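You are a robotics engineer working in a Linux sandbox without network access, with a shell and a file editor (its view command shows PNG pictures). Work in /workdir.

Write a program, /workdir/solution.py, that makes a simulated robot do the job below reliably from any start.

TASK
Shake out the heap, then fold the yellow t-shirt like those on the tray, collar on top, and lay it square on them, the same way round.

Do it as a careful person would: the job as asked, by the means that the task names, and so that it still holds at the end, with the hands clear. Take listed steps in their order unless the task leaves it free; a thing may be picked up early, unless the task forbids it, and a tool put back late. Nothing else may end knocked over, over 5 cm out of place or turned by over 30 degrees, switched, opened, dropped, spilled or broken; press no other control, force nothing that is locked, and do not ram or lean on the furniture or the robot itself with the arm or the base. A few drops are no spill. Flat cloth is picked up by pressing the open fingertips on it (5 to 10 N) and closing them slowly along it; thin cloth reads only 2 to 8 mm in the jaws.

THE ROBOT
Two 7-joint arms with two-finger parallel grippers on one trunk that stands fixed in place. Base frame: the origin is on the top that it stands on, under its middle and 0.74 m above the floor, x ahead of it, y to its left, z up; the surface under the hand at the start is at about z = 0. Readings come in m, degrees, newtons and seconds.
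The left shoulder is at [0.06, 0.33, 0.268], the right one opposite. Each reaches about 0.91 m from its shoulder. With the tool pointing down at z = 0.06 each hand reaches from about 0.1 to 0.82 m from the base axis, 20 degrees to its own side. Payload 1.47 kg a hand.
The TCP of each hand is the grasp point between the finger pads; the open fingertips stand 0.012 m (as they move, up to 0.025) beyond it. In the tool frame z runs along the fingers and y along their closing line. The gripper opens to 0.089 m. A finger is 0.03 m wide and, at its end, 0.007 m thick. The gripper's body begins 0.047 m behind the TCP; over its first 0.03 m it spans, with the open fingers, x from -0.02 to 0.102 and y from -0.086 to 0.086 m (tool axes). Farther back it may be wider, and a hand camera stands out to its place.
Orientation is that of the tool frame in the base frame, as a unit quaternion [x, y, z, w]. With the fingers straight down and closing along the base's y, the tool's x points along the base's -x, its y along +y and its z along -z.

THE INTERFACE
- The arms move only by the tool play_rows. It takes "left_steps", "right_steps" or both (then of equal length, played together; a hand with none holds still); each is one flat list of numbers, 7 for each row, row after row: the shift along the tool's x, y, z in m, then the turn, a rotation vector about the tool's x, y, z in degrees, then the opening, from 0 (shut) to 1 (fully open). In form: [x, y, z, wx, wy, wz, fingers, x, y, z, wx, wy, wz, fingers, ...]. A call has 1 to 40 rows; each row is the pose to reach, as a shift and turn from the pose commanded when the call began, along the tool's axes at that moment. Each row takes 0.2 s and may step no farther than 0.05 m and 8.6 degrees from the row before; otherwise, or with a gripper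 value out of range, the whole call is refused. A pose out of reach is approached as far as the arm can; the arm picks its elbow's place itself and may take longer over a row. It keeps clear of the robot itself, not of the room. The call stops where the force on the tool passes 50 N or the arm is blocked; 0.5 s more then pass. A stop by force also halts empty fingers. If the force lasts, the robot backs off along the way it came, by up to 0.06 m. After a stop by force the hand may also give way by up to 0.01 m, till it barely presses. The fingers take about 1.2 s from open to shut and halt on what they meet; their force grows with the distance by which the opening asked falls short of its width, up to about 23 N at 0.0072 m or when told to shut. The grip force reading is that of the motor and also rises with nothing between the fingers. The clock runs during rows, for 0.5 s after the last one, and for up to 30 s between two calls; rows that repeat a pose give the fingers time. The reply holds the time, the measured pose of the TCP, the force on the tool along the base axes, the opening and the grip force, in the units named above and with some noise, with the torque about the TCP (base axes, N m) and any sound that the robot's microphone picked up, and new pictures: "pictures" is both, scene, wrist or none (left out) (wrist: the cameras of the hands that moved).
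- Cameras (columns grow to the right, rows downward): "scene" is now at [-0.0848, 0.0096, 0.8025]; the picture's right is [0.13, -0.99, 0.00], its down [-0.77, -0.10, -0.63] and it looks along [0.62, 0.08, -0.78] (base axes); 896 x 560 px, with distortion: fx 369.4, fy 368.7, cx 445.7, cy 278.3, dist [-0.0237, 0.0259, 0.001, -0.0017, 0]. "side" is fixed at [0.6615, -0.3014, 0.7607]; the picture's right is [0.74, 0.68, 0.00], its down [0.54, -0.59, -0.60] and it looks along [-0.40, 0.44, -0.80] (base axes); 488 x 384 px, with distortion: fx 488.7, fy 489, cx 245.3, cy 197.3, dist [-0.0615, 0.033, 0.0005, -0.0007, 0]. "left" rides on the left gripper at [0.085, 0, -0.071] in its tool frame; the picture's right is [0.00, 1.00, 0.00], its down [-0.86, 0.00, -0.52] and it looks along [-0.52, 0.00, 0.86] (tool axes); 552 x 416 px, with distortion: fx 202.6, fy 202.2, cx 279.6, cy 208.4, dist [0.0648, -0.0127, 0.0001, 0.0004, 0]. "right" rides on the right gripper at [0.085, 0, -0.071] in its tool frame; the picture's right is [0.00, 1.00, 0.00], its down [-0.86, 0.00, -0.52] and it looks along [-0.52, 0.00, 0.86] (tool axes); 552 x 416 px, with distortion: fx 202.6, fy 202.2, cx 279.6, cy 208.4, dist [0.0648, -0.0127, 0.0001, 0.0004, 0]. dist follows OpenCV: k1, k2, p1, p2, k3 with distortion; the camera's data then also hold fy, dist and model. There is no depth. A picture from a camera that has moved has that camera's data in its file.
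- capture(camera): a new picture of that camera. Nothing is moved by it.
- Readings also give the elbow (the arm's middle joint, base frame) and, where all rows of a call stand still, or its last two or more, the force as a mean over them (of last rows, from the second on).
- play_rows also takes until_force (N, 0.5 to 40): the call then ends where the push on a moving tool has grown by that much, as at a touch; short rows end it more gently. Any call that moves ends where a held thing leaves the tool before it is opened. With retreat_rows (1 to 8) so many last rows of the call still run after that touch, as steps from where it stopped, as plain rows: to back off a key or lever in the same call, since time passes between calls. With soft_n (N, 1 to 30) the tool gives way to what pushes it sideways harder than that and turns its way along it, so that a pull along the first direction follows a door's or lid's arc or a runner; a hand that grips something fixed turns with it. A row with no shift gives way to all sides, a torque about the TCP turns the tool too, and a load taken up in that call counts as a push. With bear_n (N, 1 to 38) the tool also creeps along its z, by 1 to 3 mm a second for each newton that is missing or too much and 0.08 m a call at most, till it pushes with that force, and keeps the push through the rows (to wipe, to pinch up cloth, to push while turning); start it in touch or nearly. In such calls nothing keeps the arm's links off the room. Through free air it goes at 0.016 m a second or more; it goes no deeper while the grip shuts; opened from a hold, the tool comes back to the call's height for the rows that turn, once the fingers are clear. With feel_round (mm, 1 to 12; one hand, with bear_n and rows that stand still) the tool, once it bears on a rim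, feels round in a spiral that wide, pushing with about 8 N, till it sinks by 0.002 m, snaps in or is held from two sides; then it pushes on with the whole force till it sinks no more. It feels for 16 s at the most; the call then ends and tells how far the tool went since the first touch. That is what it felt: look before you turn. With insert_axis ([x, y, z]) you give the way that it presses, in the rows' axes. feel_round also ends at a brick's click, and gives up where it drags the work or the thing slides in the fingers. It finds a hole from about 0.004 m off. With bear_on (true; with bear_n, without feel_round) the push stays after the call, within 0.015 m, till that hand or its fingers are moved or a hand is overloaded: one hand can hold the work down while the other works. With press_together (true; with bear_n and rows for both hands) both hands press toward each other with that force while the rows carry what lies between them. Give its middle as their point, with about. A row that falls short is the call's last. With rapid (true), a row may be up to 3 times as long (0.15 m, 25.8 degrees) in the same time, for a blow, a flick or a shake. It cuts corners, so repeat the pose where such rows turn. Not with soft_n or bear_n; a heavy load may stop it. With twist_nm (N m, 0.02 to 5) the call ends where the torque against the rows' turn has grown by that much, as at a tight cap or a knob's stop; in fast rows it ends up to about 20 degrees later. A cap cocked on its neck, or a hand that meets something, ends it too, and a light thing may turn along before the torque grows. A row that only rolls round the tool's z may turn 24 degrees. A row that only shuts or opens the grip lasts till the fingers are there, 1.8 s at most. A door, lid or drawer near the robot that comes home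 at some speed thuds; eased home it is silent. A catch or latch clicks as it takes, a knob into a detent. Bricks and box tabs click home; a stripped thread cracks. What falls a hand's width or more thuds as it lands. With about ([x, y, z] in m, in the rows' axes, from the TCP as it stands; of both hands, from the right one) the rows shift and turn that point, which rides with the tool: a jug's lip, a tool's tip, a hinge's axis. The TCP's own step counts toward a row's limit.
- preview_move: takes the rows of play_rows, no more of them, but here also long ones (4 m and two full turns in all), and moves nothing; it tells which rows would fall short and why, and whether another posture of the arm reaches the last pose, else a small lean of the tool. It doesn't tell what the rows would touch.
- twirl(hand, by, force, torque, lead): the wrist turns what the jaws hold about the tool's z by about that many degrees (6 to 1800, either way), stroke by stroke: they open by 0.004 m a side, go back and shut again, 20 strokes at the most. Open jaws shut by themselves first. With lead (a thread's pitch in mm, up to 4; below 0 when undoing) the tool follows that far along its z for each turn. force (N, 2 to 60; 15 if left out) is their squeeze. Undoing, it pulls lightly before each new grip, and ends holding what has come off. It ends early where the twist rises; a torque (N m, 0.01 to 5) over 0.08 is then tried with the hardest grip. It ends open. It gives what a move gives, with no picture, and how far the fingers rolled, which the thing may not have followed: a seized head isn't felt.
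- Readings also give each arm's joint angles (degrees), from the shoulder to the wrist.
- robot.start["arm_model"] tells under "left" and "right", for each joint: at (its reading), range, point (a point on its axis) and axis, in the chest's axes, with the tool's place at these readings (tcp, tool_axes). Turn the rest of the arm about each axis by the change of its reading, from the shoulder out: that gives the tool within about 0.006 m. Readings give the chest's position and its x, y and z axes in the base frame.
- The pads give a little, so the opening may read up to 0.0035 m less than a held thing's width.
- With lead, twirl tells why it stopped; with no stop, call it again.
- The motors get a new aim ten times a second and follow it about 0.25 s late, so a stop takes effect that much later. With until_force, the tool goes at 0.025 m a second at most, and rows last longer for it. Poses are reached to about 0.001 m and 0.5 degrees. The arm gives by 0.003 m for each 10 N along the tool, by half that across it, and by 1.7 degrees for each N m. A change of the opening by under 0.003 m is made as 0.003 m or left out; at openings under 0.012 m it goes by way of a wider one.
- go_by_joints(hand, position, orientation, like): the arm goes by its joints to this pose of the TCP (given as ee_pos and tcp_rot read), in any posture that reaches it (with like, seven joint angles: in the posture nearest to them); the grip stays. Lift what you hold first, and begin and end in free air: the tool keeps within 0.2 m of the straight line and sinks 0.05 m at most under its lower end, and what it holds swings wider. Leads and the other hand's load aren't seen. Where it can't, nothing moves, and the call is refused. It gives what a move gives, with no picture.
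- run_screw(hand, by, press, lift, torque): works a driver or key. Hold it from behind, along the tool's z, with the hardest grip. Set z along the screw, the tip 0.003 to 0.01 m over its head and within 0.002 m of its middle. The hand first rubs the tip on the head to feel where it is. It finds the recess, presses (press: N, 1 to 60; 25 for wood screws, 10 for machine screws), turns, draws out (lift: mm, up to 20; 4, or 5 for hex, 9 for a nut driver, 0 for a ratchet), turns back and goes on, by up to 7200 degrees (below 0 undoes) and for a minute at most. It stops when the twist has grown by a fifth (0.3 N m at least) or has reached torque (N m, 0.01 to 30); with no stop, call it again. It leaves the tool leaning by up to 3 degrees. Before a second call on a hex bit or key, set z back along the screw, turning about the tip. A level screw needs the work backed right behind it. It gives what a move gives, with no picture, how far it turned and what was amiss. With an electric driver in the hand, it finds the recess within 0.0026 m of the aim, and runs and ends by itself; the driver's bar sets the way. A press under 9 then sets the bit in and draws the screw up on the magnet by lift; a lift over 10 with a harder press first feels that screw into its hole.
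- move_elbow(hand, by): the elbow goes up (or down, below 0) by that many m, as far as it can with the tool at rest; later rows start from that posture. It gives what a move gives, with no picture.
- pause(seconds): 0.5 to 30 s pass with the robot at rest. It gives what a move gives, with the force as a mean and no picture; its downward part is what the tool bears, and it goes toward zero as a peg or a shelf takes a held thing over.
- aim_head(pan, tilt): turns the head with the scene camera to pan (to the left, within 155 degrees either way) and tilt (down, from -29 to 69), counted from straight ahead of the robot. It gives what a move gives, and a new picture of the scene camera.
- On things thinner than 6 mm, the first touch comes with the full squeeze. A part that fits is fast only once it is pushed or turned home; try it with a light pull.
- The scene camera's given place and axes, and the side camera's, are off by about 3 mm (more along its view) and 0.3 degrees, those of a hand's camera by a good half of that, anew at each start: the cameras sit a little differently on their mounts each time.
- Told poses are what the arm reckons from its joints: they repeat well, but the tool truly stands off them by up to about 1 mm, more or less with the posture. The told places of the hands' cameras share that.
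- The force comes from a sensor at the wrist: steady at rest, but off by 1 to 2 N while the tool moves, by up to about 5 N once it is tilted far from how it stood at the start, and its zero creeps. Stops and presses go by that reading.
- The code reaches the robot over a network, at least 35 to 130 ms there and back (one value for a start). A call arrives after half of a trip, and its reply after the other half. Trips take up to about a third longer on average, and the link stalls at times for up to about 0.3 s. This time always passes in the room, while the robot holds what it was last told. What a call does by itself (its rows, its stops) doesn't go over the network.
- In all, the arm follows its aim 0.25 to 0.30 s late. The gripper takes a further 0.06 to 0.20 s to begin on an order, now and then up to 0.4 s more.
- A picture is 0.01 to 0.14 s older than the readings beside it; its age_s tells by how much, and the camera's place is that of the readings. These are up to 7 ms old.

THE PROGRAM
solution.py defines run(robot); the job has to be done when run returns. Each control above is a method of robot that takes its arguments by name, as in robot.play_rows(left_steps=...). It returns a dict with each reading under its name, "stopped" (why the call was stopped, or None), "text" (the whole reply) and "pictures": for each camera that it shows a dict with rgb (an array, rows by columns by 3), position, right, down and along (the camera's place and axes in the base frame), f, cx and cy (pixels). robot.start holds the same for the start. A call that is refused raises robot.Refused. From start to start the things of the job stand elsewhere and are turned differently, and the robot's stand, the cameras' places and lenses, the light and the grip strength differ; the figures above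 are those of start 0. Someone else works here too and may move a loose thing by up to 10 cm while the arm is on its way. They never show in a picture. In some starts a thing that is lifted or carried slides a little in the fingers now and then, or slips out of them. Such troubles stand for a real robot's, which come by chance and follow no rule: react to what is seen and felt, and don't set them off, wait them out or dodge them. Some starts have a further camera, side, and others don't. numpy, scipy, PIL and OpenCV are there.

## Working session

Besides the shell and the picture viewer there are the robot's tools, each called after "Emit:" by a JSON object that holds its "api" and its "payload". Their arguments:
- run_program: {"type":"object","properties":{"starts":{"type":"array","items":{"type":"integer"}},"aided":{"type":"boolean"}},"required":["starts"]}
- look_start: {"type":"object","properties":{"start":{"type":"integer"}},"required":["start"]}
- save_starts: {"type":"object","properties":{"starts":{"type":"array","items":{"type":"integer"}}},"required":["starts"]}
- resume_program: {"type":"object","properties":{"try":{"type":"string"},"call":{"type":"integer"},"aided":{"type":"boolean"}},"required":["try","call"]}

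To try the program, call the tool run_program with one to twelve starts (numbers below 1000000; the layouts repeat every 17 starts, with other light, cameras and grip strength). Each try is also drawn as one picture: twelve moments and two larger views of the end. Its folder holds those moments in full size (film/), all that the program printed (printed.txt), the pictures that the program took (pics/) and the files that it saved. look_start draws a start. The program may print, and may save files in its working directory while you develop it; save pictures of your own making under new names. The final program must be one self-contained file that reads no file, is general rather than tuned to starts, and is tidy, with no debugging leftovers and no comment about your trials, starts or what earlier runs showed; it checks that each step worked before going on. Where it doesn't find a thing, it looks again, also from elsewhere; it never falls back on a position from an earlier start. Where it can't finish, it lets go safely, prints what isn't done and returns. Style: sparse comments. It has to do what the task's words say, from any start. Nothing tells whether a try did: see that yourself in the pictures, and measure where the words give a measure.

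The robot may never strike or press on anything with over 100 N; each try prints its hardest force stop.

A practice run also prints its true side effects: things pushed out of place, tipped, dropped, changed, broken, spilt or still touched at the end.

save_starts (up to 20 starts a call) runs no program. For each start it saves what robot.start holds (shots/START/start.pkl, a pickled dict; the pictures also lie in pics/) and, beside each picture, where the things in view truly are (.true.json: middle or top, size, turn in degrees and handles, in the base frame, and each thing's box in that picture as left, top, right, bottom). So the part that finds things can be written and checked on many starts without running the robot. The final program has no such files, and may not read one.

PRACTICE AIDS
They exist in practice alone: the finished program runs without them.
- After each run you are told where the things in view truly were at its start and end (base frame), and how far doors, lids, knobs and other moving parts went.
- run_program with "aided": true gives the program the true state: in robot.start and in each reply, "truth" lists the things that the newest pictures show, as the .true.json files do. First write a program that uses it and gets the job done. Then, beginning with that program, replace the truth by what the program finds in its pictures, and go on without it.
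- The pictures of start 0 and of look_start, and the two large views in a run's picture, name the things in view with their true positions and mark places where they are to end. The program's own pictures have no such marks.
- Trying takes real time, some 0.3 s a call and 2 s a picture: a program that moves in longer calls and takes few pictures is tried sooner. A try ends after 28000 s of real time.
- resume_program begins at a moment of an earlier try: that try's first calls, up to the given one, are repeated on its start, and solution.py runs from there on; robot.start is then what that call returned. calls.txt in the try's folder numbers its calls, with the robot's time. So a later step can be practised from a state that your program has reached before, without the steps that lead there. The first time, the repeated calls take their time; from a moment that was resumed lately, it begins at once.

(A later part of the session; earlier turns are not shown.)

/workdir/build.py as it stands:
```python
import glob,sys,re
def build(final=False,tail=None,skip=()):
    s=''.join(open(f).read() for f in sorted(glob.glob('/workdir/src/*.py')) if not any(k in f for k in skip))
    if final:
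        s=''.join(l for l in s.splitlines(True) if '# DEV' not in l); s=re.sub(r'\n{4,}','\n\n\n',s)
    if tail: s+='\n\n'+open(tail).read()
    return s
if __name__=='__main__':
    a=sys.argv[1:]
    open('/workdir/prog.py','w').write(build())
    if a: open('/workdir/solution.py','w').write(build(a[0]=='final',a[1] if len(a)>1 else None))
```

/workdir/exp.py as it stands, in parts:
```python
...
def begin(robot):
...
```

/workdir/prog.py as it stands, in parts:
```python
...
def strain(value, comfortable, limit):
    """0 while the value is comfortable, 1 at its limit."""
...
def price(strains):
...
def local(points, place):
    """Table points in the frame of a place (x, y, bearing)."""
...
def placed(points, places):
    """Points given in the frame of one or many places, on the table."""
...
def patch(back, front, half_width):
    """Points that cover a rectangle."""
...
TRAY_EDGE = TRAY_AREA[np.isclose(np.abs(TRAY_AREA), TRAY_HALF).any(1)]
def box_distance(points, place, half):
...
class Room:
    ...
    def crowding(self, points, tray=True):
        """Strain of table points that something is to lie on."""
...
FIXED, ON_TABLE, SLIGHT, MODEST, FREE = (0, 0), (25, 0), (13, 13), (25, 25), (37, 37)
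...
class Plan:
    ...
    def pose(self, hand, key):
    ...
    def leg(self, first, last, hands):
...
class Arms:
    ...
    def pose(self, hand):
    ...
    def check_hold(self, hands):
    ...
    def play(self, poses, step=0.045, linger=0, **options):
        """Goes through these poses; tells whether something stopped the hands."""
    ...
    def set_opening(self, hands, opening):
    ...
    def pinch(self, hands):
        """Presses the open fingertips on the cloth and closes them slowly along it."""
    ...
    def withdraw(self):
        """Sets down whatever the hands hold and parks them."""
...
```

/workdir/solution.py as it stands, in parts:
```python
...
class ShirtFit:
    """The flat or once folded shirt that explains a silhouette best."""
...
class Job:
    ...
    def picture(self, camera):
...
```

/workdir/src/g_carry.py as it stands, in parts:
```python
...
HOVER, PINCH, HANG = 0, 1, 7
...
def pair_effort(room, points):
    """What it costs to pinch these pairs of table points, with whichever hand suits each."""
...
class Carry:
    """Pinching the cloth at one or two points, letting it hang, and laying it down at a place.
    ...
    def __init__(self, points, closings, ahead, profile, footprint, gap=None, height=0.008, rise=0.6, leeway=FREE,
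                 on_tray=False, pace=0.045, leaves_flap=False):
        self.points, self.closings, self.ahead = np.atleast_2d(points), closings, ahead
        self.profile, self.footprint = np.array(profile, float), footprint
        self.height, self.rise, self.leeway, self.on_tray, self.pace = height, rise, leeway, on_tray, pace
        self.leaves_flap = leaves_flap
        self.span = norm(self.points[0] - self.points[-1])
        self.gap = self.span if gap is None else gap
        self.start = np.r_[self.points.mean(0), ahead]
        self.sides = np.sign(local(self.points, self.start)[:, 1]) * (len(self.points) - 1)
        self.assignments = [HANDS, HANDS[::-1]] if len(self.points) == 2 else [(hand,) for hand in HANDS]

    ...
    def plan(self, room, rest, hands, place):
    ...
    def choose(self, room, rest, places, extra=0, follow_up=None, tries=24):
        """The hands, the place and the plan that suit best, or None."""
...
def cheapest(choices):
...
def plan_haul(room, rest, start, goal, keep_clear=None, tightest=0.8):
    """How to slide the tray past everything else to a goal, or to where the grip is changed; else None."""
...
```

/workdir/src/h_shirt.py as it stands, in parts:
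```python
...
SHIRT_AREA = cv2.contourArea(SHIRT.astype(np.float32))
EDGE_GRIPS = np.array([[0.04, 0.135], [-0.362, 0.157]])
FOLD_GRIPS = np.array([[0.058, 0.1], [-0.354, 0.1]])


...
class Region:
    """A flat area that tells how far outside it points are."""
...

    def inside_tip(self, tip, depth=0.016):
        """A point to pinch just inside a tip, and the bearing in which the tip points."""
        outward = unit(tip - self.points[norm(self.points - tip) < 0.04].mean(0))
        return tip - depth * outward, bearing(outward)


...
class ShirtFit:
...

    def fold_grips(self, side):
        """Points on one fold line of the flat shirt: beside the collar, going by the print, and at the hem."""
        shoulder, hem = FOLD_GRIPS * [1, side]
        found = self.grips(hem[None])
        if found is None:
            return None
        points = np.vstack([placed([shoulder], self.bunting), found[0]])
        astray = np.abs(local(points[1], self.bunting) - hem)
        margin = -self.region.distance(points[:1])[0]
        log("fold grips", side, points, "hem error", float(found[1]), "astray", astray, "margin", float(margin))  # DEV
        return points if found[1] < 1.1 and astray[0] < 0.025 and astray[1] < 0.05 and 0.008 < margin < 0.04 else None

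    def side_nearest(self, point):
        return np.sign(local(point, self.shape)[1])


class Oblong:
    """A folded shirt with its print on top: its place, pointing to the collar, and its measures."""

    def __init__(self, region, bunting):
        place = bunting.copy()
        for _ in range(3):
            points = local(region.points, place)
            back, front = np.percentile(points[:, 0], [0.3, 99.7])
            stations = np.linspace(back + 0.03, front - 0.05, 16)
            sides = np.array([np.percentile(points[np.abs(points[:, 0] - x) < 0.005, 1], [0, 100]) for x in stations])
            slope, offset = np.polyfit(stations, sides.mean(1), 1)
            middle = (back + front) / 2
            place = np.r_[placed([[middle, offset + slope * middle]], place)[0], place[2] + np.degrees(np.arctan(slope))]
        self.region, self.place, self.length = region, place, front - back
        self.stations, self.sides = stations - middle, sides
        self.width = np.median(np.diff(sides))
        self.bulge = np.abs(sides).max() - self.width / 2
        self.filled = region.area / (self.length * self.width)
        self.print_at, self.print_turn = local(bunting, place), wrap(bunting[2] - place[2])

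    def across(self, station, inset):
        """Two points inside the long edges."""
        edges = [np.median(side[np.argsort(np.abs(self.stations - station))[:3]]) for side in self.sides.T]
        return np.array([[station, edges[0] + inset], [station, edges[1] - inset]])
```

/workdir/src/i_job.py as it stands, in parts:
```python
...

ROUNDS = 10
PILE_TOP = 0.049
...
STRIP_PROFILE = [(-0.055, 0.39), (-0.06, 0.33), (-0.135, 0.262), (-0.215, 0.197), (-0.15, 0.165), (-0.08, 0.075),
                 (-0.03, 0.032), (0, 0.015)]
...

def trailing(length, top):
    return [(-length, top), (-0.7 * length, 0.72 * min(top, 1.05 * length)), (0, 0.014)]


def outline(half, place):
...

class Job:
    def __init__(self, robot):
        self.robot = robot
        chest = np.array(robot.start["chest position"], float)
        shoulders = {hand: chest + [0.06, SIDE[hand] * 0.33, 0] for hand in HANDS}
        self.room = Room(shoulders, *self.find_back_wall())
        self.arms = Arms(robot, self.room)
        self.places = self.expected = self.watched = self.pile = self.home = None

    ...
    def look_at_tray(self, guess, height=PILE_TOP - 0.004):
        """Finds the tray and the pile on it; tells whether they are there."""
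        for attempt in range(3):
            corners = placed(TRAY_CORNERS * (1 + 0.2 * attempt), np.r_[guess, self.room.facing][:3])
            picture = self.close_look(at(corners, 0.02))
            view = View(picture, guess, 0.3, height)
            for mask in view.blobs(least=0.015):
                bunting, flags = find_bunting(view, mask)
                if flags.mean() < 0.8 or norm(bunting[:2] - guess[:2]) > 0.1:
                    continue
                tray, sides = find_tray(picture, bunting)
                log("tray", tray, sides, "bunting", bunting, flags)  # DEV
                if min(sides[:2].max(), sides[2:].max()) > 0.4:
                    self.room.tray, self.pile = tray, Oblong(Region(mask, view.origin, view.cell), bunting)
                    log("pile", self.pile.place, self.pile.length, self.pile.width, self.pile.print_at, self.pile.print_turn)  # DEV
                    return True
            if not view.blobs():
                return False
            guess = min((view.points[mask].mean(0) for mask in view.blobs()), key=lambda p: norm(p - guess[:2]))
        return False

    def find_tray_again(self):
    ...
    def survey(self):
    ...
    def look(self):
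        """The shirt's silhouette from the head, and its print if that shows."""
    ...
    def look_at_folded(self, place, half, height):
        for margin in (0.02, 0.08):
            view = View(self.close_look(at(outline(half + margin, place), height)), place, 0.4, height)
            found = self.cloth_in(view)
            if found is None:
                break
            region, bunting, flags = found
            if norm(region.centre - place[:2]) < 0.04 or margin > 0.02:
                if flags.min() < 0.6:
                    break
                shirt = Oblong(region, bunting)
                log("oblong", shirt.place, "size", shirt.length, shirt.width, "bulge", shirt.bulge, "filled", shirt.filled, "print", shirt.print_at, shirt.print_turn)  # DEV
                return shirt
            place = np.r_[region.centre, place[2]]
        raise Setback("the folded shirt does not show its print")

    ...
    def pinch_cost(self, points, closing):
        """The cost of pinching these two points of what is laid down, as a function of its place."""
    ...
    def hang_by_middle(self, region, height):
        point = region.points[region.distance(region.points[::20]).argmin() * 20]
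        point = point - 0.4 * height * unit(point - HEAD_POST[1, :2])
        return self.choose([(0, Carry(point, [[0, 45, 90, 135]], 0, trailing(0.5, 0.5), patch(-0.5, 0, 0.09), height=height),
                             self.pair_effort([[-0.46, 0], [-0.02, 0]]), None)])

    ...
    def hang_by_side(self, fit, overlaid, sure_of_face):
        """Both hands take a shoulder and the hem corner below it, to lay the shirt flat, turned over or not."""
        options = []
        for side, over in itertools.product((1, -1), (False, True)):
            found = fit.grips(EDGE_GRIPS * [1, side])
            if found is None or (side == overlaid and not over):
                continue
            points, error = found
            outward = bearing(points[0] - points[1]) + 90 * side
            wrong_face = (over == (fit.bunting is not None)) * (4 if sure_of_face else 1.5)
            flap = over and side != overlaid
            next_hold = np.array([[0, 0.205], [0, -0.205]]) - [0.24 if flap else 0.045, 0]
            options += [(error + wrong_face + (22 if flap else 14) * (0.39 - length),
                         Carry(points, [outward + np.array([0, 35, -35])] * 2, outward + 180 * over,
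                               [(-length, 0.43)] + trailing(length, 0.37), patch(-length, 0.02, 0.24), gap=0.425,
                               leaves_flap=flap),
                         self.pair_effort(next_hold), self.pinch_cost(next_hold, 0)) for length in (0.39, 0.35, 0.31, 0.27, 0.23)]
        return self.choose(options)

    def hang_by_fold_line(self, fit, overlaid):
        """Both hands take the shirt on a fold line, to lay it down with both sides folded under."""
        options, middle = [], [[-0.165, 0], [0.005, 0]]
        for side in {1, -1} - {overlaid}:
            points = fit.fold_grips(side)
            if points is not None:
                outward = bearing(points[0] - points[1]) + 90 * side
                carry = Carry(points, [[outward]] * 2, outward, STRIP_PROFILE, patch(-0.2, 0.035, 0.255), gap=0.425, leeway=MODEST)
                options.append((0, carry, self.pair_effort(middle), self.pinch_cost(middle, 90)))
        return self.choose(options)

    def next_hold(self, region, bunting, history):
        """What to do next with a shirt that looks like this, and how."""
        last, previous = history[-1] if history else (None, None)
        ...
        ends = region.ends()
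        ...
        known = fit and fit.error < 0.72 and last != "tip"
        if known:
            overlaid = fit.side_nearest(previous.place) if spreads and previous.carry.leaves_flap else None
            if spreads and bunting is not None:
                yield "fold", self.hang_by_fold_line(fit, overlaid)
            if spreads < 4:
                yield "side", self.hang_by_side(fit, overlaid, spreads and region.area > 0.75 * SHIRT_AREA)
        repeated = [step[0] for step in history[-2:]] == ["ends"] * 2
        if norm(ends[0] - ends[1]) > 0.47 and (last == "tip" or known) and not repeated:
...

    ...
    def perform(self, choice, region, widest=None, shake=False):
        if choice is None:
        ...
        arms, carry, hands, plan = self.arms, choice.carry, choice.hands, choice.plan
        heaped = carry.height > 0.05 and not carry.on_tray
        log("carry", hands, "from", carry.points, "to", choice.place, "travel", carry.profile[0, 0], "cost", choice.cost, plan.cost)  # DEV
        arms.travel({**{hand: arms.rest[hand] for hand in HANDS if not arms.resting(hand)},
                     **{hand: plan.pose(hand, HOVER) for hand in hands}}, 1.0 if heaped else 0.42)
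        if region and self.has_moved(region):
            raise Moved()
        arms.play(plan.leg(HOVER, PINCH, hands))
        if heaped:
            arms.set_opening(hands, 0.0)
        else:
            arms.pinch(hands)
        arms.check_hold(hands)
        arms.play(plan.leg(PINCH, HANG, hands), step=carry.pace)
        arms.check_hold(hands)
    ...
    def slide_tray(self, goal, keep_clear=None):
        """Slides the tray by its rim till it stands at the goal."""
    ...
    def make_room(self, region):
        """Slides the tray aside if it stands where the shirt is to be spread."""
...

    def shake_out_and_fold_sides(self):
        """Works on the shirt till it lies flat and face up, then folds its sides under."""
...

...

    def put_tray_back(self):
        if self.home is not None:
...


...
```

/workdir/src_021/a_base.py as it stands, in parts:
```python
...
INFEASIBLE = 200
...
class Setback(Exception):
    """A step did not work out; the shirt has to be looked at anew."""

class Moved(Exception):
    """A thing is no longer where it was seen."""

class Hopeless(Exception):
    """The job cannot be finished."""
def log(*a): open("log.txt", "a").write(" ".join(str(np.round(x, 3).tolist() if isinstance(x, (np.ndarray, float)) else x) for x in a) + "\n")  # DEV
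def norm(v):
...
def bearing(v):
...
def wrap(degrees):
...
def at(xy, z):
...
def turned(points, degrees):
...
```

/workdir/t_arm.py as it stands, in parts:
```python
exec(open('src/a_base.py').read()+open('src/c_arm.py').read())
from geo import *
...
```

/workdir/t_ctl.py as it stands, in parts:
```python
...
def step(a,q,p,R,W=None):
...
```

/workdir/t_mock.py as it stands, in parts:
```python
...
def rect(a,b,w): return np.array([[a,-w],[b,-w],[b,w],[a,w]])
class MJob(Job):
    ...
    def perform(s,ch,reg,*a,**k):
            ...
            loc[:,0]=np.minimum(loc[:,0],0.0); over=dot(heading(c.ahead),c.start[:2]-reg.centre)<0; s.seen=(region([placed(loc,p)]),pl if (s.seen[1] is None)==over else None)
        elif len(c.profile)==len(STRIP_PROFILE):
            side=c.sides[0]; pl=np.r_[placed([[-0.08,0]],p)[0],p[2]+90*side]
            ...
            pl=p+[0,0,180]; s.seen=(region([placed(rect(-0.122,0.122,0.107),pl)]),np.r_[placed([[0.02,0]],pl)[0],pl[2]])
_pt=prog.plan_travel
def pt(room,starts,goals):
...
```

View /workdir/pics/t.png

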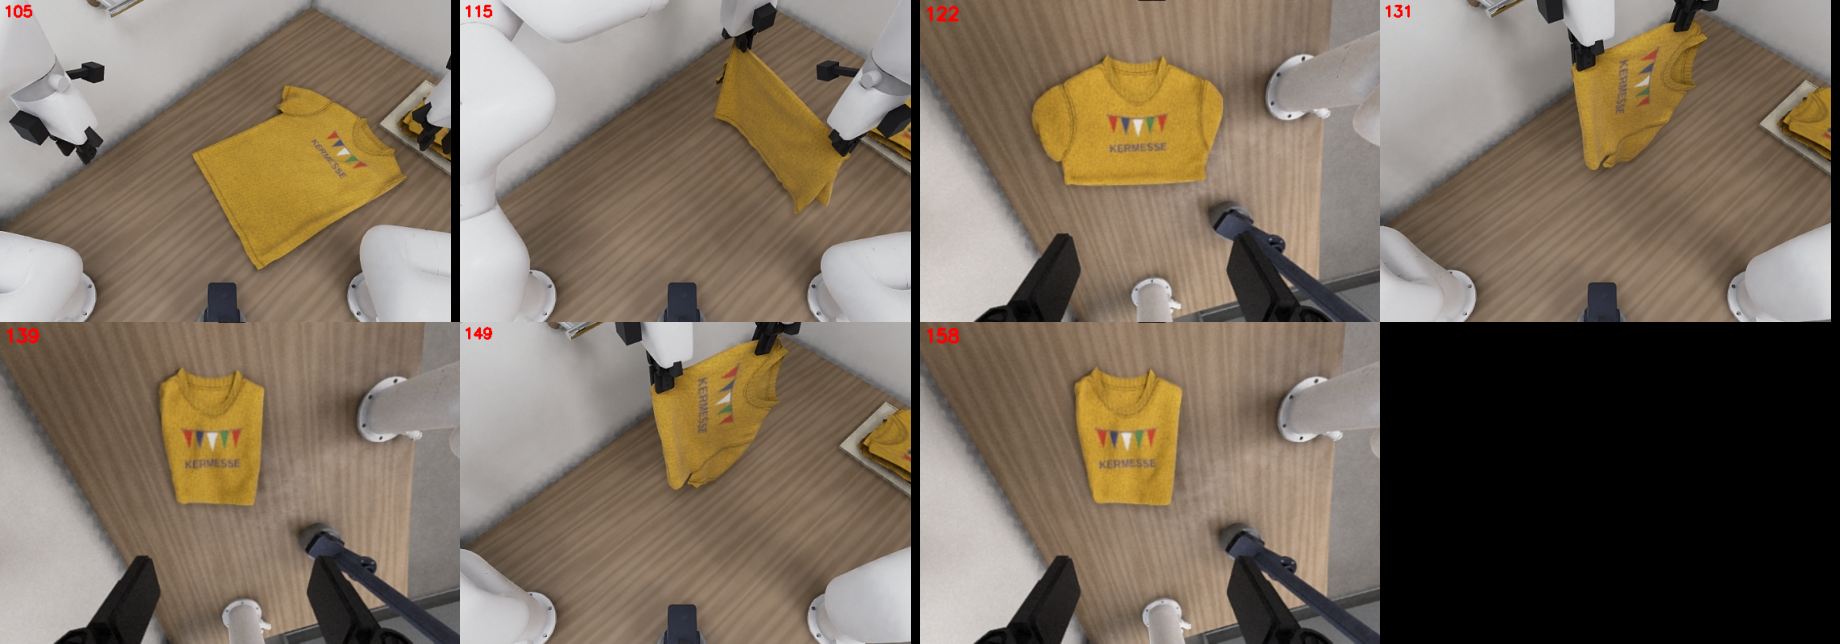

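```bash
cd /workdir; cp -r src src_023; python3 - <<'EOF'
import re
def sub(f,a,b,cnt=1):
    s=open(f).read(); assert a in s,(f,a); open(f,'w').write(s.replace(a,b,cnt))
def cut(f,a,b,new):
    s=open(f).read(); i=s.index(a); j=s.index(b,i) if b else len(s); open(f,'w').write(s[:i]+new+s[j:])
sub('src/a_base.py','''class Moved(Exception):
    """A thing is no longer where it was seen."""''','''class Missed(Setback):
    """The shirt was not taken up, so it still has the shape that it had."""''')
# carry
sub('src/g_carry.py','''on_tray=False, pace=0.045, leaves_flap=False):''','''on_tray=False, pace=0.045, leaves_flap=False, heaped=False):''')
sub('src/g_carry.py','''self.leaves_flap = leaves_flap''','''self.leaves_flap, self.heaped = leaves_flap, heaped''')
# shirt
H='src/h_shirt.py'
sub(H,'''FOLD_GRIPS = np.array([[0.058, 0.1], [-0.354, 0.1]])
''','''WAIST, SIDE_FOLD = -0.13, 0.1
''')
sub(H,'''    def inside_tip(self''','''    def extent(self, place, axis, offset):
        """From where to where the region reaches along one axis of a place, at an offset along the other."""
        points = local(self.points, place)
        line = points[np.abs(points[:, 1 - axis] - offset) < 0.004, axis]
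        return np.array([line.min(), line.max()]) if len(line) else np.zeros(2)

    def inside_tip(self''')
cut(H,'    def fold_grips','    def side_nearest','''    def waist_grips(self):
        """Points inside both side edges, on the line where the shirt is folded in half; None unless it lies open there."""
        turn = wrap(self.shape[2] - self.bunting[2])
        axis = self.bunting + [0, 0, turn / 2]
        edges = np.array([self.region.extent(axis, 1, x) * [-1, 1] for x in (WAIST, WAIST - 0.035, WAIST - 0.07)])
        body = np.minimum(edges[:2].min(0), 0.175)
        log("waist", edges.T, "turn", float(turn))  # DEV
        if abs(turn) > 12 or body.min() < 0.142 or body.sum() < 0.305 or edges[1:].min(0).max() > 0.2:
            return None
        return placed([[WAIST, 0.02 - body[0]], [WAIST, body[1] - 0.02]], axis)

''')
cut(H,'class Oblong',None,'''class Folded:
    """A folded shirt with its print on top: its place, pointing to the collar, and its measures."""

    def __init__(self, region, bunting):
        self.region, self.bunting = region, bunting
        offsets = np.linspace(-0.075, 0.075, 11)
        bottom = np.array([region.extent(bunting, 0, y)[0] for y in offsets])
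        self.skew = -np.degrees(np.arctan(np.polyfit(offsets, bottom, 1)[0]))
        self.axis = bunting + [0, 0, np.clip(self.skew / 2, -4, 4)]
        back, front = np.percentile(local(region.points, self.axis)[:, 0], [0.3, 99.7])
        self.sides = np.array([region.extent(self.axis, 1, x) for x in np.linspace(back + 0.025, front - 0.05, 16)])
        middle = np.median(self.sides, axis=0)
        self.length, self.width = front - back, middle[1] - middle[0]
        self.bulge, self.off_centre = np.abs(self.sides - middle).max(), middle.mean()
        self.place = np.r_[placed([[(back + front) / 2, self.off_centre * (self.width < 0.26)]], self.axis)[0], self.axis[2]]

    def grips(self, side):
        """Points on the line along which one side is folded under, at the shoulder and at the bottom."""
        edge = (side * self.sides).max(1)
        offsets = side * np.minimum([np.median(edge[-5:]) - 0.017, np.median(edge[:5]) - 0.017], SIDE_FOLD)
        top, bottom = self.region.extent(self.axis, 0, offsets[0])[1], self.region.extent(self.axis, 0, offsets[1])[0]
        return placed(np.c_[[min(0.058, top - 0.02), bottom + 0.018], offsets], self.axis)
''')
J='src/i_job.py'
cut(J,'ROUNDS = 10','def trailing','''ROUNDS = 16
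PILE_TOP = 0.049
WORK_SPOT = np.array([0.35, 0.0])
HALVING = [(-0.144, 0.28), (-0.144, 0.237), (-0.084, 0.208), (0.006, 0.13), (0.076, 0.052), (0.105, 0.016)]
TUCKING = np.array([(-0.055, 0.39), (-0.06, 0.33), (-0.135, 0.262), (-0.215, 0.197), (-0.15, 0.165), (-0.08, 0.075),
                    (-0.03, 0.032), (0, 0.015)])
HALVED_HALF, PACKET_HALF = np.array([0.125, 0.2]), np.array([0.125, 0.11])


''')
sub(J,'''class Job:''','''class Tuck(Carry):
    """Lifts the halved shirt along one side fold and lays it down there and back, so that both sides end underneath."""

    def __init__(self, points, centre, height=0.01, onto=0):
        side = np.sign(local(points[0], centre)[1])
        outward = bearing(points[0] - points[1]) + 90 * side
        super().__init__(points, [[outward]] * 2, outward, TUCKING + [0, onto], patch(-0.2, 0.02, 0.13), height=height,
                         gap=norm(points[0] - points[1]) + 0.005, rise=0.3, leeway=MODEST, on_tray=onto > 0)
        self.centre, self.turn = local(centre, self.start) + [0.007, 0], -90 * side

    def landing(self, places):
        """Where the shirt comes to lie if the hands let go at these places."""
        return at(placed([self.centre], places)[..., 0, :], places[..., 2] + self.turn)

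    def release(self, landing):
        ahead = landing[2] - self.turn
        return np.r_[landing[:2] - turned(self.centre, ahead), ahead]


class Job:''')
sub(J,'Oblong(Region(mask, view.origin, view.cell), bunting)','Folded(Region(mask, view.origin, view.cell), bunting)')
sub(J,'self.pile.width, self.pile.print_at, self.pile.print_turn)','self.pile.width, self.pile.off_centre, self.pile.skew)')
sub(J,'''                shirt = Oblong(region, bunting)
                log("oblong", shirt.place, "size", shirt.length, shirt.width, "bulge", shirt.bulge, "filled", shirt.filled, "print", shirt.print_at, shirt.print_turn)  # DEV''','''                shirt = Folded(region, bunting)
                log("oblong", shirt.place, "size", shirt.length, shirt.width, "bulge", shirt.bulge, "off", shirt.off_centre, "skew", shirt.skew)  # DEV''')
sub(J,'''patch(-0.5, 0, 0.09), height=height),
                             self''','''patch(-0.5, 0, 0.09), height=height,
                                      heaped=height > 0.05),
                             self''')
sub(J,'''            next_hold = np.array([[0, 0.205], [0, -0.205]]) - [0.24 if flap else 0.045, 0]
''','''            next_hold, closing = ([[-0.01, 0], [-0.29, 0]], 90) if not wrong_face else ([[-0.045, 0.205], [-0.045, -0.205]], 0)
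''')
sub(J,'self.pair_effort(next_hold), self.pinch_cost(next_hold, 0)) for length','self.pair_effort(next_hold), self.pinch_cost(next_hold, closing)) for length')
cut(J,'    def hang_by_fold_line','    def next_hold','''    def hang_by_waist(self, fit):
        """Both hands take the side edges half way down, to lay the shirt down folded in half, chest up."""
        points = fit.waist_grips()
        if points is None:
            return None
        collar = bearing(points[1] - points[0]) - 90
        carry = Carry(points, [[collar]] * 2, collar + 180, HALVING, patch(-0.125, 0.125, 0.18),
                      gap=norm(points[0] - points[1]) + 0.005, rise=0.15, leeway=MODEST, pace=0.035)
        holds = [[[-0.08, y], [0.1, y]] for y in (SIDE_FOLD, -SIDE_FOLD)]
        return self.choose([(0, carry, sum(map(self.pair_effort, holds)) / 2,
                             lambda place: min(self.pinch_cost(hold, 90)(place) for hold in holds))])

''')
sub(J,'''        if known:
            overlaid = fit.side_nearest(previous.place) if spreads and previous.carry.leaves_flap else None
            if spreads and bunting is not None:
                yield "fold", self.hang_by_fold_line(fit, overlaid)
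            if spreads < 4:
                yield "side", self.hang_by_side(fit, overlaid, spreads and region.area > 0.75 * SHIRT_AREA)
''','''        if spreads and bunting is not None and region.area > 0.8 * SHIRT_AREA and fit.error < 1:
            yield "waist", self.hang_by_waist(fit)
        if known and spreads < 4:
            overlaid = fit.side_nearest(previous.place) if spreads and previous.carry.leaves_flap else None
            yield "side", self.hang_by_side(fit, overlaid, spreads and region.area > 0.75 * SHIRT_AREA)
''')
sub(J,'''        heaped = carry.height > 0.05 and not carry.on_tray
''','')
sub(J,'1.0 if heaped else 0.42)','1.0 if carry.heaped else 0.42)')
sub(J,'''            raise Moved()
        arms.play(plan.leg(HOVER, PINCH, hands))
        if heaped:
            arms.set_opening(hands, 0.0)
        else:
            arms.pinch(hands)
        arms.check_hold(hands)
''','''            raise Missed("the shirt was moved")
        arms.play(plan.leg(HOVER, PINCH, hands))
        if carry.heaped:
            arms.set_opening(hands, 0.0)
        else:
            arms.pinch(hands)
        if not all(map(arms.holds, hands)):
            arms.set_opening(hands, 0.42)
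            arms.play({hand: plan.pose(hand, HOVER) for hand in hands})
            raise Missed("the fingers caught no cloth")
''')
cut(J,'    def shake_out_and_fold_sides','    def put_tray_back','''    def shake_out_and_halve(self):
        """Works on the shirt till it lies flat and face up, then folds it in half."""
        history = []
        for _ in range(ROUNDS):
            region, bunting = self.look()
            kind, choice = next((step for step in self.next_hold(region, bunting, history) if step[1]), (None, None))
            log("step", kind)  # DEV
            try:
                if kind == "waist":
                    self.perform(choice, region, choice.carry.span + 0.03)
                    return choice.place + [0, 0, 180]
                self.perform(choice, region, {"ends": 0.59, "side": 0.48}.get(kind), shake=True)
                history.append((kind, choice))
            except Setback as trouble:
                log("setback", str(trouble))  # DEV
                self.arms.withdraw()
                if not isinstance(trouble, Missed):
                    history.append(("middle", choice))
                    self.expected = None
        raise Hopeless("the shirt could not be shaken out flat")

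    def plan_stacking(self, tuck, shirt, tries=24):
        """Where the tray has to stand for this carry to lay the shirt from its place on the pile."""
        room, trays = self.room, tuck.landing(self.places)
        turns = np.abs(wrap(trays[:, 2] - room.tray[2]))
        kept = (turns < 150) & (np.abs(wrap(trays[:, 2] - shirt[2])) < 110) & (box_distance(trays, shirt, PACKET_HALF) > 0.13)
        edges = placed(TRAY_EDGE, trays[kept])
        extra = (price(strain(box_distance(edges, shirt, PACKET_HALF).min(-1), 0.05, 0.02)) + (turns[kept] / 120) ** 2
                 + price(room.crowding(edges, tray=False).max(-1)) + norm(trays[kept, :2] - room.tray[:2]))

        def hauling(place):
            haul = plan_haul(room, self.arms.rest, room.tray, tuck.landing(place), outline(PACKET_HALF, shirt))
            return 10 * haul.cost if haul else INFEASIBLE

        return tuck.choose(room, self.arms.rest, self.places[kept], extra, hauling, tries)

    def fold_sides(self, place):
        shirt = self.look_at_folded(place, HALVED_HALF, 0.01)
        if not (0.215 < shirt.length < 0.275 and abs(shirt.skew) < 10 and np.abs(shirt.sides[1:4]).min() > 0.13):
            raise Setback("the shirt is not folded in half neatly")
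        options = []
        for side in (1, -1):
            tuck = Tuck(shirt.grips(side), shirt.place)
            sleeve_hidden = (side * shirt.sides).max() < 0.18
            hold = np.array([[-0.012, -0.09], [-0.012, 0.09]]) * [1, -side]

            def stacking(place, tuck=tuck, hold=hold):
                packet = tuck.landing(place)
                choice = self.plan_stacking(Tuck(placed(hold, place), packet, onto=PILE_TOP), packet, 8)
                return 20 * choice.cost if choice else INFEASIBLE

            leaves_room = -2 * np.clip(norm(tuck.landing(self.places)[:, :2] - self.room.tray[:2]), 0, 0.75)
            options.append((3 * sleeve_hidden - 2, tuck, self.pair_effort(hold) + leaves_room, stacking))
        choice = self.choose(options)
        self.perform(choice, shirt.region, choice and choice.carry.span + 0.02)
        return choice.carry.landing(choice.place)

    def look_at_packet(self, place):
        packet = self.look_at_folded(place, PACKET_HALF, 0.018)
        if not (0.215 < packet.length < 0.275 and 0.18 < packet.width < 0.25 and abs(packet.off_centre) < 0.025):
            raise Setback("the shirt is not folded to the size of the others")
        return packet

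    def onto_pile(self, tucks, aim):
        return cheapest(tuck.choose(self.room, self.arms.rest, tuck.release(aim)[None]) for tuck in tucks)

    def stack(self, place):
        """Slides the tray to where both hands reach it, and lays the folded shirt on the pile."""
        for _ in range(3):
            packet = self.look_at_packet(place)
            place, tucks = packet.place, [Tuck(packet.grips(side), packet.place, onto=PILE_TOP) for side in (1, -1)]
            if self.onto_pile(tucks, self.room.tray):
                self.find_tray_again()
                choice = self.onto_pile(tucks, self.pile.place)
                if choice:
                    self.perform(choice, packet.region, choice.carry.span + 0.02)
                    return packet
            choice = cheapest(self.plan_stacking(tuck, place) for tuck in tucks)
            if choice is None:
                break
            self.slide_tray(choice.carry.landing(choice.place), outline(PACKET_HALF, place))
        raise Setback("there is no room for the tray beside the folded shirt")

    def square_up(self, packet):
        self.look_at_tray(self.room.tray, PILE_TOP + 0.015)

    def patiently(self, step, argument):
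        for _ in range(2):
            try:
                return step(argument)
            except Missed as trouble:
                log("setback", str(trouble))  # DEV
                self.arms.withdraw()
        return step(argument)

    def work(self):
        self.survey()
        for _ in range(1):
            try:
                self.make_room(self.look()[0])
                place = self.patiently(self.fold_sides, self.shake_out_and_halve())
                return self.square_up(self.patiently(self.stack, place))
            except Setback as trouble:
                log("setback", str(trouble))  # DEV
                self.arms.withdraw()
        raise Hopeless("the shirt is not folded neatly on the pile")

''')
# mock
M='t_mock.py'
s=open(M).read().replace('Oblong','Folded')
i=s.index("        elif len(c.profile)==len(STRIP_PROFILE)"); j=s.index("_pt=prog")
s=s[:i]+'''        elif isinstance(c,Tuck):
            pl=c.landing(p); s.seen=(region([placed(rect(-0.122,0.122,0.105),pl)]),np.r_[placed([[0.018,0]],pl)[0],pl[2]])
        else:
            pl=p+[0,0,180]; s.seen=(region([placed(rect(-0.122,0.122,0.17),pl),placed(rect(-0.06,0.05,0.2),pl)]),np.r_[placed([[0.018,0]],pl)[0],pl[2]])
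'''+s[j:]
open(M,'w').write(s)
EOF
python3 build.py; (timeout 560 python3 t_mock.py "[0,2,3,6,7,9,10,11,12]" > /tmp/m1.txt 2>&1 &) ; timeout 560 python3 t_mock.py "[1,4,5,8,16,13,14,15]" 2>&1 | tail -30; cat /tmp/m1.txt
```

```text
1 tray [ 0.14 -0.54  2.  ] r:0.50/0.1 l:0.60/0.3 rl:0.36/0.3 lr:0.36/0.9 l:0.60/0.3 rl:0.36/1.5 lr:0.39f/1.1 lr:0.14/0.2 lr:0.06/-1.5 lr:0.06/0.7 sim 332 cpu 15
4 tray [ 0.  -0.6  0. ] r:0.50/0.2 l:0.60/0.4 lr:0.36/0.9 lr:0.39f/1.0 lr:0.14/0.6 lr:0.06/2.0 lr:0.06/1.2 sim 257 cpu 15
    setback the hands cannot reach the shirt as it lies
   NOT DONE the shirt is not folded neatly on the pile
5 tray [  0.1   -0.61 -22.  ] l:0.50/0.2 r:0.60/0.3 rl:0.36/1.7 lr:0.36/2.8 rl:0.39f/3.1 rl:0.39f/2.9 lr:0.14/1.5 sim 232 cpu 33
    setback the hands cannot reach the shirt as it lies
   NOT DONE the shirt is not folded neatly on the pile
8 tray [ 0.  -0.6  0. ] l:0.50/0.3 r:0.60/0.7 rl:0.30/3.4 rl:0.30/4.9 lr:0.35f/4.0 lr:0.35f/5.2 lr:0.14/2.3 sim 236 cpu 46
    setback the hands cannot reach the shirt as it lies
   NOT DONE the shirt is not folded neatly on the pile
16 tray [ 0.  -0.6  0. ] l:0.50/0.3 r:0.60/0.6 rl:0.30/4.1 lr:0.35f/5.1 lr:0.35f/5.5 lr:0.14/2.6 sim 208 cpu 39
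13 tray [ 0.39 -0.52 46.  ] r:0.50/0.2 r:0.60/0.5 rl:0.36/0.8 lr:0.39f/1.1 lr:0.14/0.5 lr:0.06/-1.2 lr:0.06/1.2 sim 244 cpu 13
    setback there is no room for the tray beside the folded shirt
   NOT DONE the shirt is not folded neatly on the pile
14 tray [ 0.43 -0.53 60.  ] r:0.50/0.3 r:0.60/0.5 rl:0.36/1.0 lr:0.39f/1.4 lr:0.14/0.8 lr:0.06/-0.8 sim 204 cpu 14
15 tray [ 0.41 -0.47 66.5 ] r:0.50/0.2 r:0.60/0.5 lr:0.36/1.4 rl:0.36/1.5 rl:0.35/2.2 rl:0.14/0.7 rl:0.06/-1.2 rl:0.06/0.7 sim 278 cpu 14
    setback there is no room for the tray beside the folded shirt
   NOT DONE the shirt is not folded neatly on the pile
0 tray [ 0.49 -0.51 47.  ] r:0.50/0.3 r:0.60/0.5 rl:0.36/1.4 lr:0.39/1.9 lr:0.14/0.7 lr:0.06/-0.9 sim 199 cpu 13
2 tray [ 0.36 -0.42 31.71] r:0.50/0.2 r:0.60/0.5 rl:0.36/0.8 rl:0.39f/1.1 rl:0.14/0.6 rl:0.06/-1.2 rl:0.06/0.7 sim 254 cpu 14
3 tray [ 0.38 -0.43 37.5 ] r:0.50/0.2 r:0.60/0.4 rl:0.36/0.7 rl:0.39f/0.9 rl:0.14/0.5 rl:0.06/-1.3 rl:0.06/0.7 sim 254 cpu 12
    setback there is no room for the tray beside the folded shirt
   NOT DONE the shirt is not folded neatly on the pile
6 tray [ 0.35 -0.41 33.5 ] r:0.50/0.2 r:0.60/0.5 rl:0.36/1.1 lr:0.39/2.5 lr:0.14/0.7 lr:0.06/-1.0 sim 211 cpu 14
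7 tray [ 0.42 -0.48 50.  ] r:0.50/0.2 r:0.60/0.4 lr:0.36/1.4 lr:0.39f/0.9 lr:0.14/0.6 lr:0.06/-1.0 lr:0.06/0.9 sim 240 cpu 13
    setback there is no room for the tray beside the folded shirt
   NOT DONE the shirt is not folded neatly on the pile
9 tray [ 0.42 -0.48 50.  ] r:0.50/0.2 r:0.60/0.5 rl:0.36/1.7 lr:0.39f/1.3 lr:0.14/0.8 lr:0.06/-0.9 sim 196 cpu 13
    setback there is no room for the tray beside the folded shirt
   NOT DONE the shirt is not folded neatly on the pile
10 tray [ 0.34 -0.4  34.5 ] r:0.50/0.2 r:0.60/0.2 rl:0.36/0.8 lr:0.39f/1.4 lr:0.14/0.7 lr:0.06/-1.0 sim 215 cpu 12
11 tray [ 0.42 -0.48 50.  ] r:0.50/0.2 r:0.60/0.4 rl:0.36/0.8 rl:0.36/1.3 rl:0.39f/1.0 rl:0.14/0.5 rl:0.06/-1.3 rl:0.06/0.7 sim 279 cpu 14
12 tray [ 0.42 -0.48 50.  ] r:0.50/0.2 r:0.60/0.5 rl:0.36/1.6 rl:0.36/2.4 rl:0.31/3.1 rl:0.14/0.7 rl:0.06/-1.3 rl:0.06/0.7 sim 280 cpu 19
```

```bash
cd /workdir; sed -i 's/hold = np.array(\[\[-0.012, -0.09\], \[-0.012, 0.09\]\]) \* \[1, -side\]/hold = np.array([[-0.012, -0.09 * side], [-0.012, 0.09 * side]])/' src/i_job.py; python3 build.py; (timeout 560 python3 t_mock.py "[0,2,3,6,7,9,10,11,12]" > /tmp/m1.txt 2>&1 &) ; timeout 560 python3 t_mock.py "[1,4,5,8,16,13,14,15]" 2>&1 | tail -30; cat /tmp/m1.txt; cat t_ims.py
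```

```text
1 tray [ 0.14 -0.54  2.  ] r:0.50/0.1 l:0.60/0.3 rl:0.36/0.3 lr:0.36/0.9 l:0.60/0.3 rl:0.36/1.5 lr:0.39f/1.1 lr:0.14/0.2 lr:0.06/-1.6 lr:0.06/0.4 sim 331 cpu 11
4 tray [ 0.  -0.6  0. ] r:0.50/0.2 l:0.60/0.4 lr:0.36/0.9 lr:0.39f/1.0 lr:0.14/0.6 lr:0.06/-0.7 lr:0.06/1.1 sim 256 cpu 12
5 tray [  0.1   -0.61 -22.  ] l:0.50/0.2 r:0.60/0.3 rl:0.36/1.7 lr:0.36/2.8 rl:0.39f/3.1 rl:0.39f/2.9 lr:0.14/1.5 lr:0.06/2.3 rl:0.06/5.4 sim 339 cpu 28
8 tray [ 0.  -0.6  0. ] l:0.50/0.3 r:0.60/0.7 rl:0.30/3.4 rl:0.30/4.9 lr:0.35f/4.0 lr:0.35f/5.2 lr:0.14/2.3 lr:0.06/1.7 lr:0.06/2.1 sim 339 cpu 34
16 tray [ 0.  -0.6  0. ] l:0.50/0.3 r:0.60/0.6 rl:0.30/4.1 lr:0.35f/5.1 lr:0.35f/5.5 lr:0.14/2.6 lr:0.06/2.0 lr:0.06/3.3 sim 323 cpu 35
13 tray [ 0.39 -0.52 46.  ] r:0.50/0.2 r:0.60/0.5 rl:0.36/0.8 lr:0.39f/1.1 lr:0.14/0.5 lr:0.06/-1.5 lr:0.06/0.9 sim 246 cpu 9
14 tray [ 0.43 -0.53 60.  ] r:0.50/0.3 r:0.60/0.5 rl:0.36/1.0 lr:0.39f/1.4 lr:0.14/0.8 lr:0.06/-1.2 lr:0.06/0.9 sim 252 cpu 10
15 tray [ 0.41 -0.47 66.5 ] r:0.50/0.2 r:0.60/0.5 lr:0.36/1.4 rl:0.36/1.5 rl:0.35/2.2 rl:0.14/0.7 rl:0.06/-1.2 rl:0.06/0.8 sim 280 cpu 11
0 tray [ 0.49 -0.51 47.  ] r:0.50/0.3 r:0.60/0.5 rl:0.36/1.4 lr:0.39/1.9 lr:0.14/0.7 lr:0.06/-1.4 lr:0.06/0.7 sim 247 cpu 11
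2 tray [ 0.36 -0.42 31.71] r:0.50/0.2 r:0.60/0.5 rl:0.36/0.8 rl:0.39f/1.1 rl:0.14/0.6 rl:0.06/-1.5 rl:0.06/0.7 sim 256 cpu 10
3 tray [ 0.38 -0.43 37.5 ] r:0.50/0.2 r:0.60/0.4 rl:0.36/0.7 rl:0.39f/0.9 rl:0.14/0.5 rl:0.06/-1.6 rl:0.06/0.9 sim 260 cpu 10
6 tray [ 0.35 -0.41 33.5 ] r:0.50/0.2 r:0.60/0.5 rl:0.36/1.1 lr:0.39/2.5 lr:0.14/0.7 lr:0.06/-1.2 lr:0.06/1.1 sim 253 cpu 11
7 tray [ 0.42 -0.48 50.  ] r:0.50/0.2 r:0.60/0.4 lr:0.36/1.4 lr:0.39f/0.9 lr:0.14/0.6 lr:0.06/-1.4 lr:0.06/0.7 sim 242 cpu 10
9 tray [ 0.42 -0.48 50.  ] r:0.50/0.2 r:0.60/0.5 rl:0.36/1.7 lr:0.39f/1.3 lr:0.14/0.8 lr:0.06/-1.2 lr:0.06/0.9 sim 244 cpu 11
10 tray [ 0.34 -0.4  34.5 ] r:0.50/0.2 r:0.60/0.2 rl:0.36/0.8 lr:0.39f/1.4 lr:0.14/0.7 lr:0.06/-1.3 lr:0.06/0.8 sim 258 cpu 9
11 tray [ 0.42 -0.48 50.  ] r:0.50/0.2 r:0.60/0.4 rl:0.36/0.8 rl:0.36/1.3 rl:0.39f/1.0 rl:0.14/0.5 rl:0.06/-1.3 rl:0.06/0.8 sim 281 cpu 10
12 tray [ 0.42 -0.48 50.  ] r:0.50/0.2 r:0.60/0.5 rl:0.36/1.6 rl:0.36/2.4 rl:0.31/3.1 rl:0.14/0.7 rl:0.06/-1.4 rl:0.06/0.8 sim 280 cpu 16
import pickle,sys,numpy as np,cv2
rows=[]
for n in sys.argv[2:]:
    ims=pickle.load(open(f'/tmp/ims_{n}.pkl','rb')); a,b=eval(sys.argv[1]); ims=ims[a:b]; ims+=[ims[0]*0]*(b-a-len(ims)); rows.append(np.hstack(ims))
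im=np.vstack(rows); s=min(1500/im.shape[1],1000/im.shape[0]); cv2.imwrite('pics/t.png',cv2.resize(im,None,fx=s,fy=s,interpolation=cv2.INTER_AREA))
```

```bash
cd /workdir; cat > tail.py <<'EOF'
def run(robot):
    j=begin(robot)
    region,b=j.look(); choice=j.hang_by_waist(ShirtFit(region,b)); j.perform(choice,region,choice.carry.span+0.03)
    place=j.patiently(j.fold_sides,choice.place+[0,0,180])
    packet=j.patiently(j.stack,place)
    j.picture("scene"); j.picture("side") if "side" in robot.start["pictures"] else 0
    j.square_up(packet)
EOF
python3 exp.py 022 2 77 tail.py; tail -22 solution.py | head -14
```

```text
            step()
        except (Hopeless, Setback) as reason:
            print("Not done:", reason)
            log("NOT DONE", str(reason))  # DEV
            job.arms.withdraw()
    job.picture("scene")  # DEV


def begin(robot):
    j=Job.__new__(Job); j.robot=robot
    j.room=r=Room({h:np.array([0.06,SIDE[h]*0.33,0.268]) for h in HANDS},44.25,0.53); r.right_end=0.968; r.front=-0.268; r.tray=np.array([0.505, -0.625, 43.45])
    j.arms=Arms(robot,r); j.arms.reading=robot.pause(seconds=0.5); r.note_blind_spots(np.array([-0.085,0,0.8]),j.arms.rest); j.places=places_on_table(r)
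    j.expected=j.watched=j.pile=None; j.home=np.array([0.356, -0.419, 31.799])
    log("wall",0.3,44.25,0.53); log("edges",[0.166, -45.75, 0.968],[0.184, -134.75, 0.268]); log("  picture"); robot.capture(camera="scene"); log("tray",r.tray)
```

Emit:
{"api": "resume_program", "payload": {"try": "022_start2", "call": 77, "aided": true}}

```text
start 2: the program ran to its end; ended at 332 s after 69 calls; force stops 0; side effects: tee tray was pushed out of place; picture: runs/024_start2/film.png
truly, at the start (base frame, m): yellow t-shirt middle [0.532, -0.021, 0.038], its own corners (two of the hem, then the upper outer ends) [[0.581, 0.048, 0.002], [0.554, -0.038, 0.002], [0.436, 0.011, 0.001], [0.625, -0.005, 0.001]], the middle of its top edge [0.437, -0.071, 0.001], 17% lying open; folded yellow t-shirt middle [0.352, -0.426, 0.039], turned -57.0 degrees; folded yellow t-shirt middle [0.36, -0.421, 0.018], turned -60.0 degrees; tea towel middle [0.695, -0.011, 0.635], its own corners [[0.85, -0.156, 0.483], [0.561, 0.144, 0.475], [0.543, 0.128, 0.481], [0.822, -0.162, 0.47]], 6% lying open
truly, at the end (base frame, m): yellow t-shirt middle [0.473, -0.213, 0.061], its own corners (two of the hem, then the upper outer ends) [[0.553, -0.258, 0.051], [0.524, -0.322, 0.051], [0.528, -0.192, 0.062], [0.483, -0.235, 0.05]], the middle of its top edge [0.553, -0.311, 0.056], 28% lying open; tea towel middle [0.695, -0.011, 0.635], its own corners [[0.85, -0.156, 0.483], [0.561, 0.144, 0.475], [0.543, 0.128, 0.481], [0.822, -0.162, 0.47]], 6% lying open; folded yellow t-shirt middle [0.466, -0.233, 0.039], turned -134.0 degrees; folded yellow t-shirt middle [0.475, -0.236, 0.018], turned -137.0 degrees; cream parts tray middle [0.472, -0.235, 0.006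], turned -135.0 degrees
```

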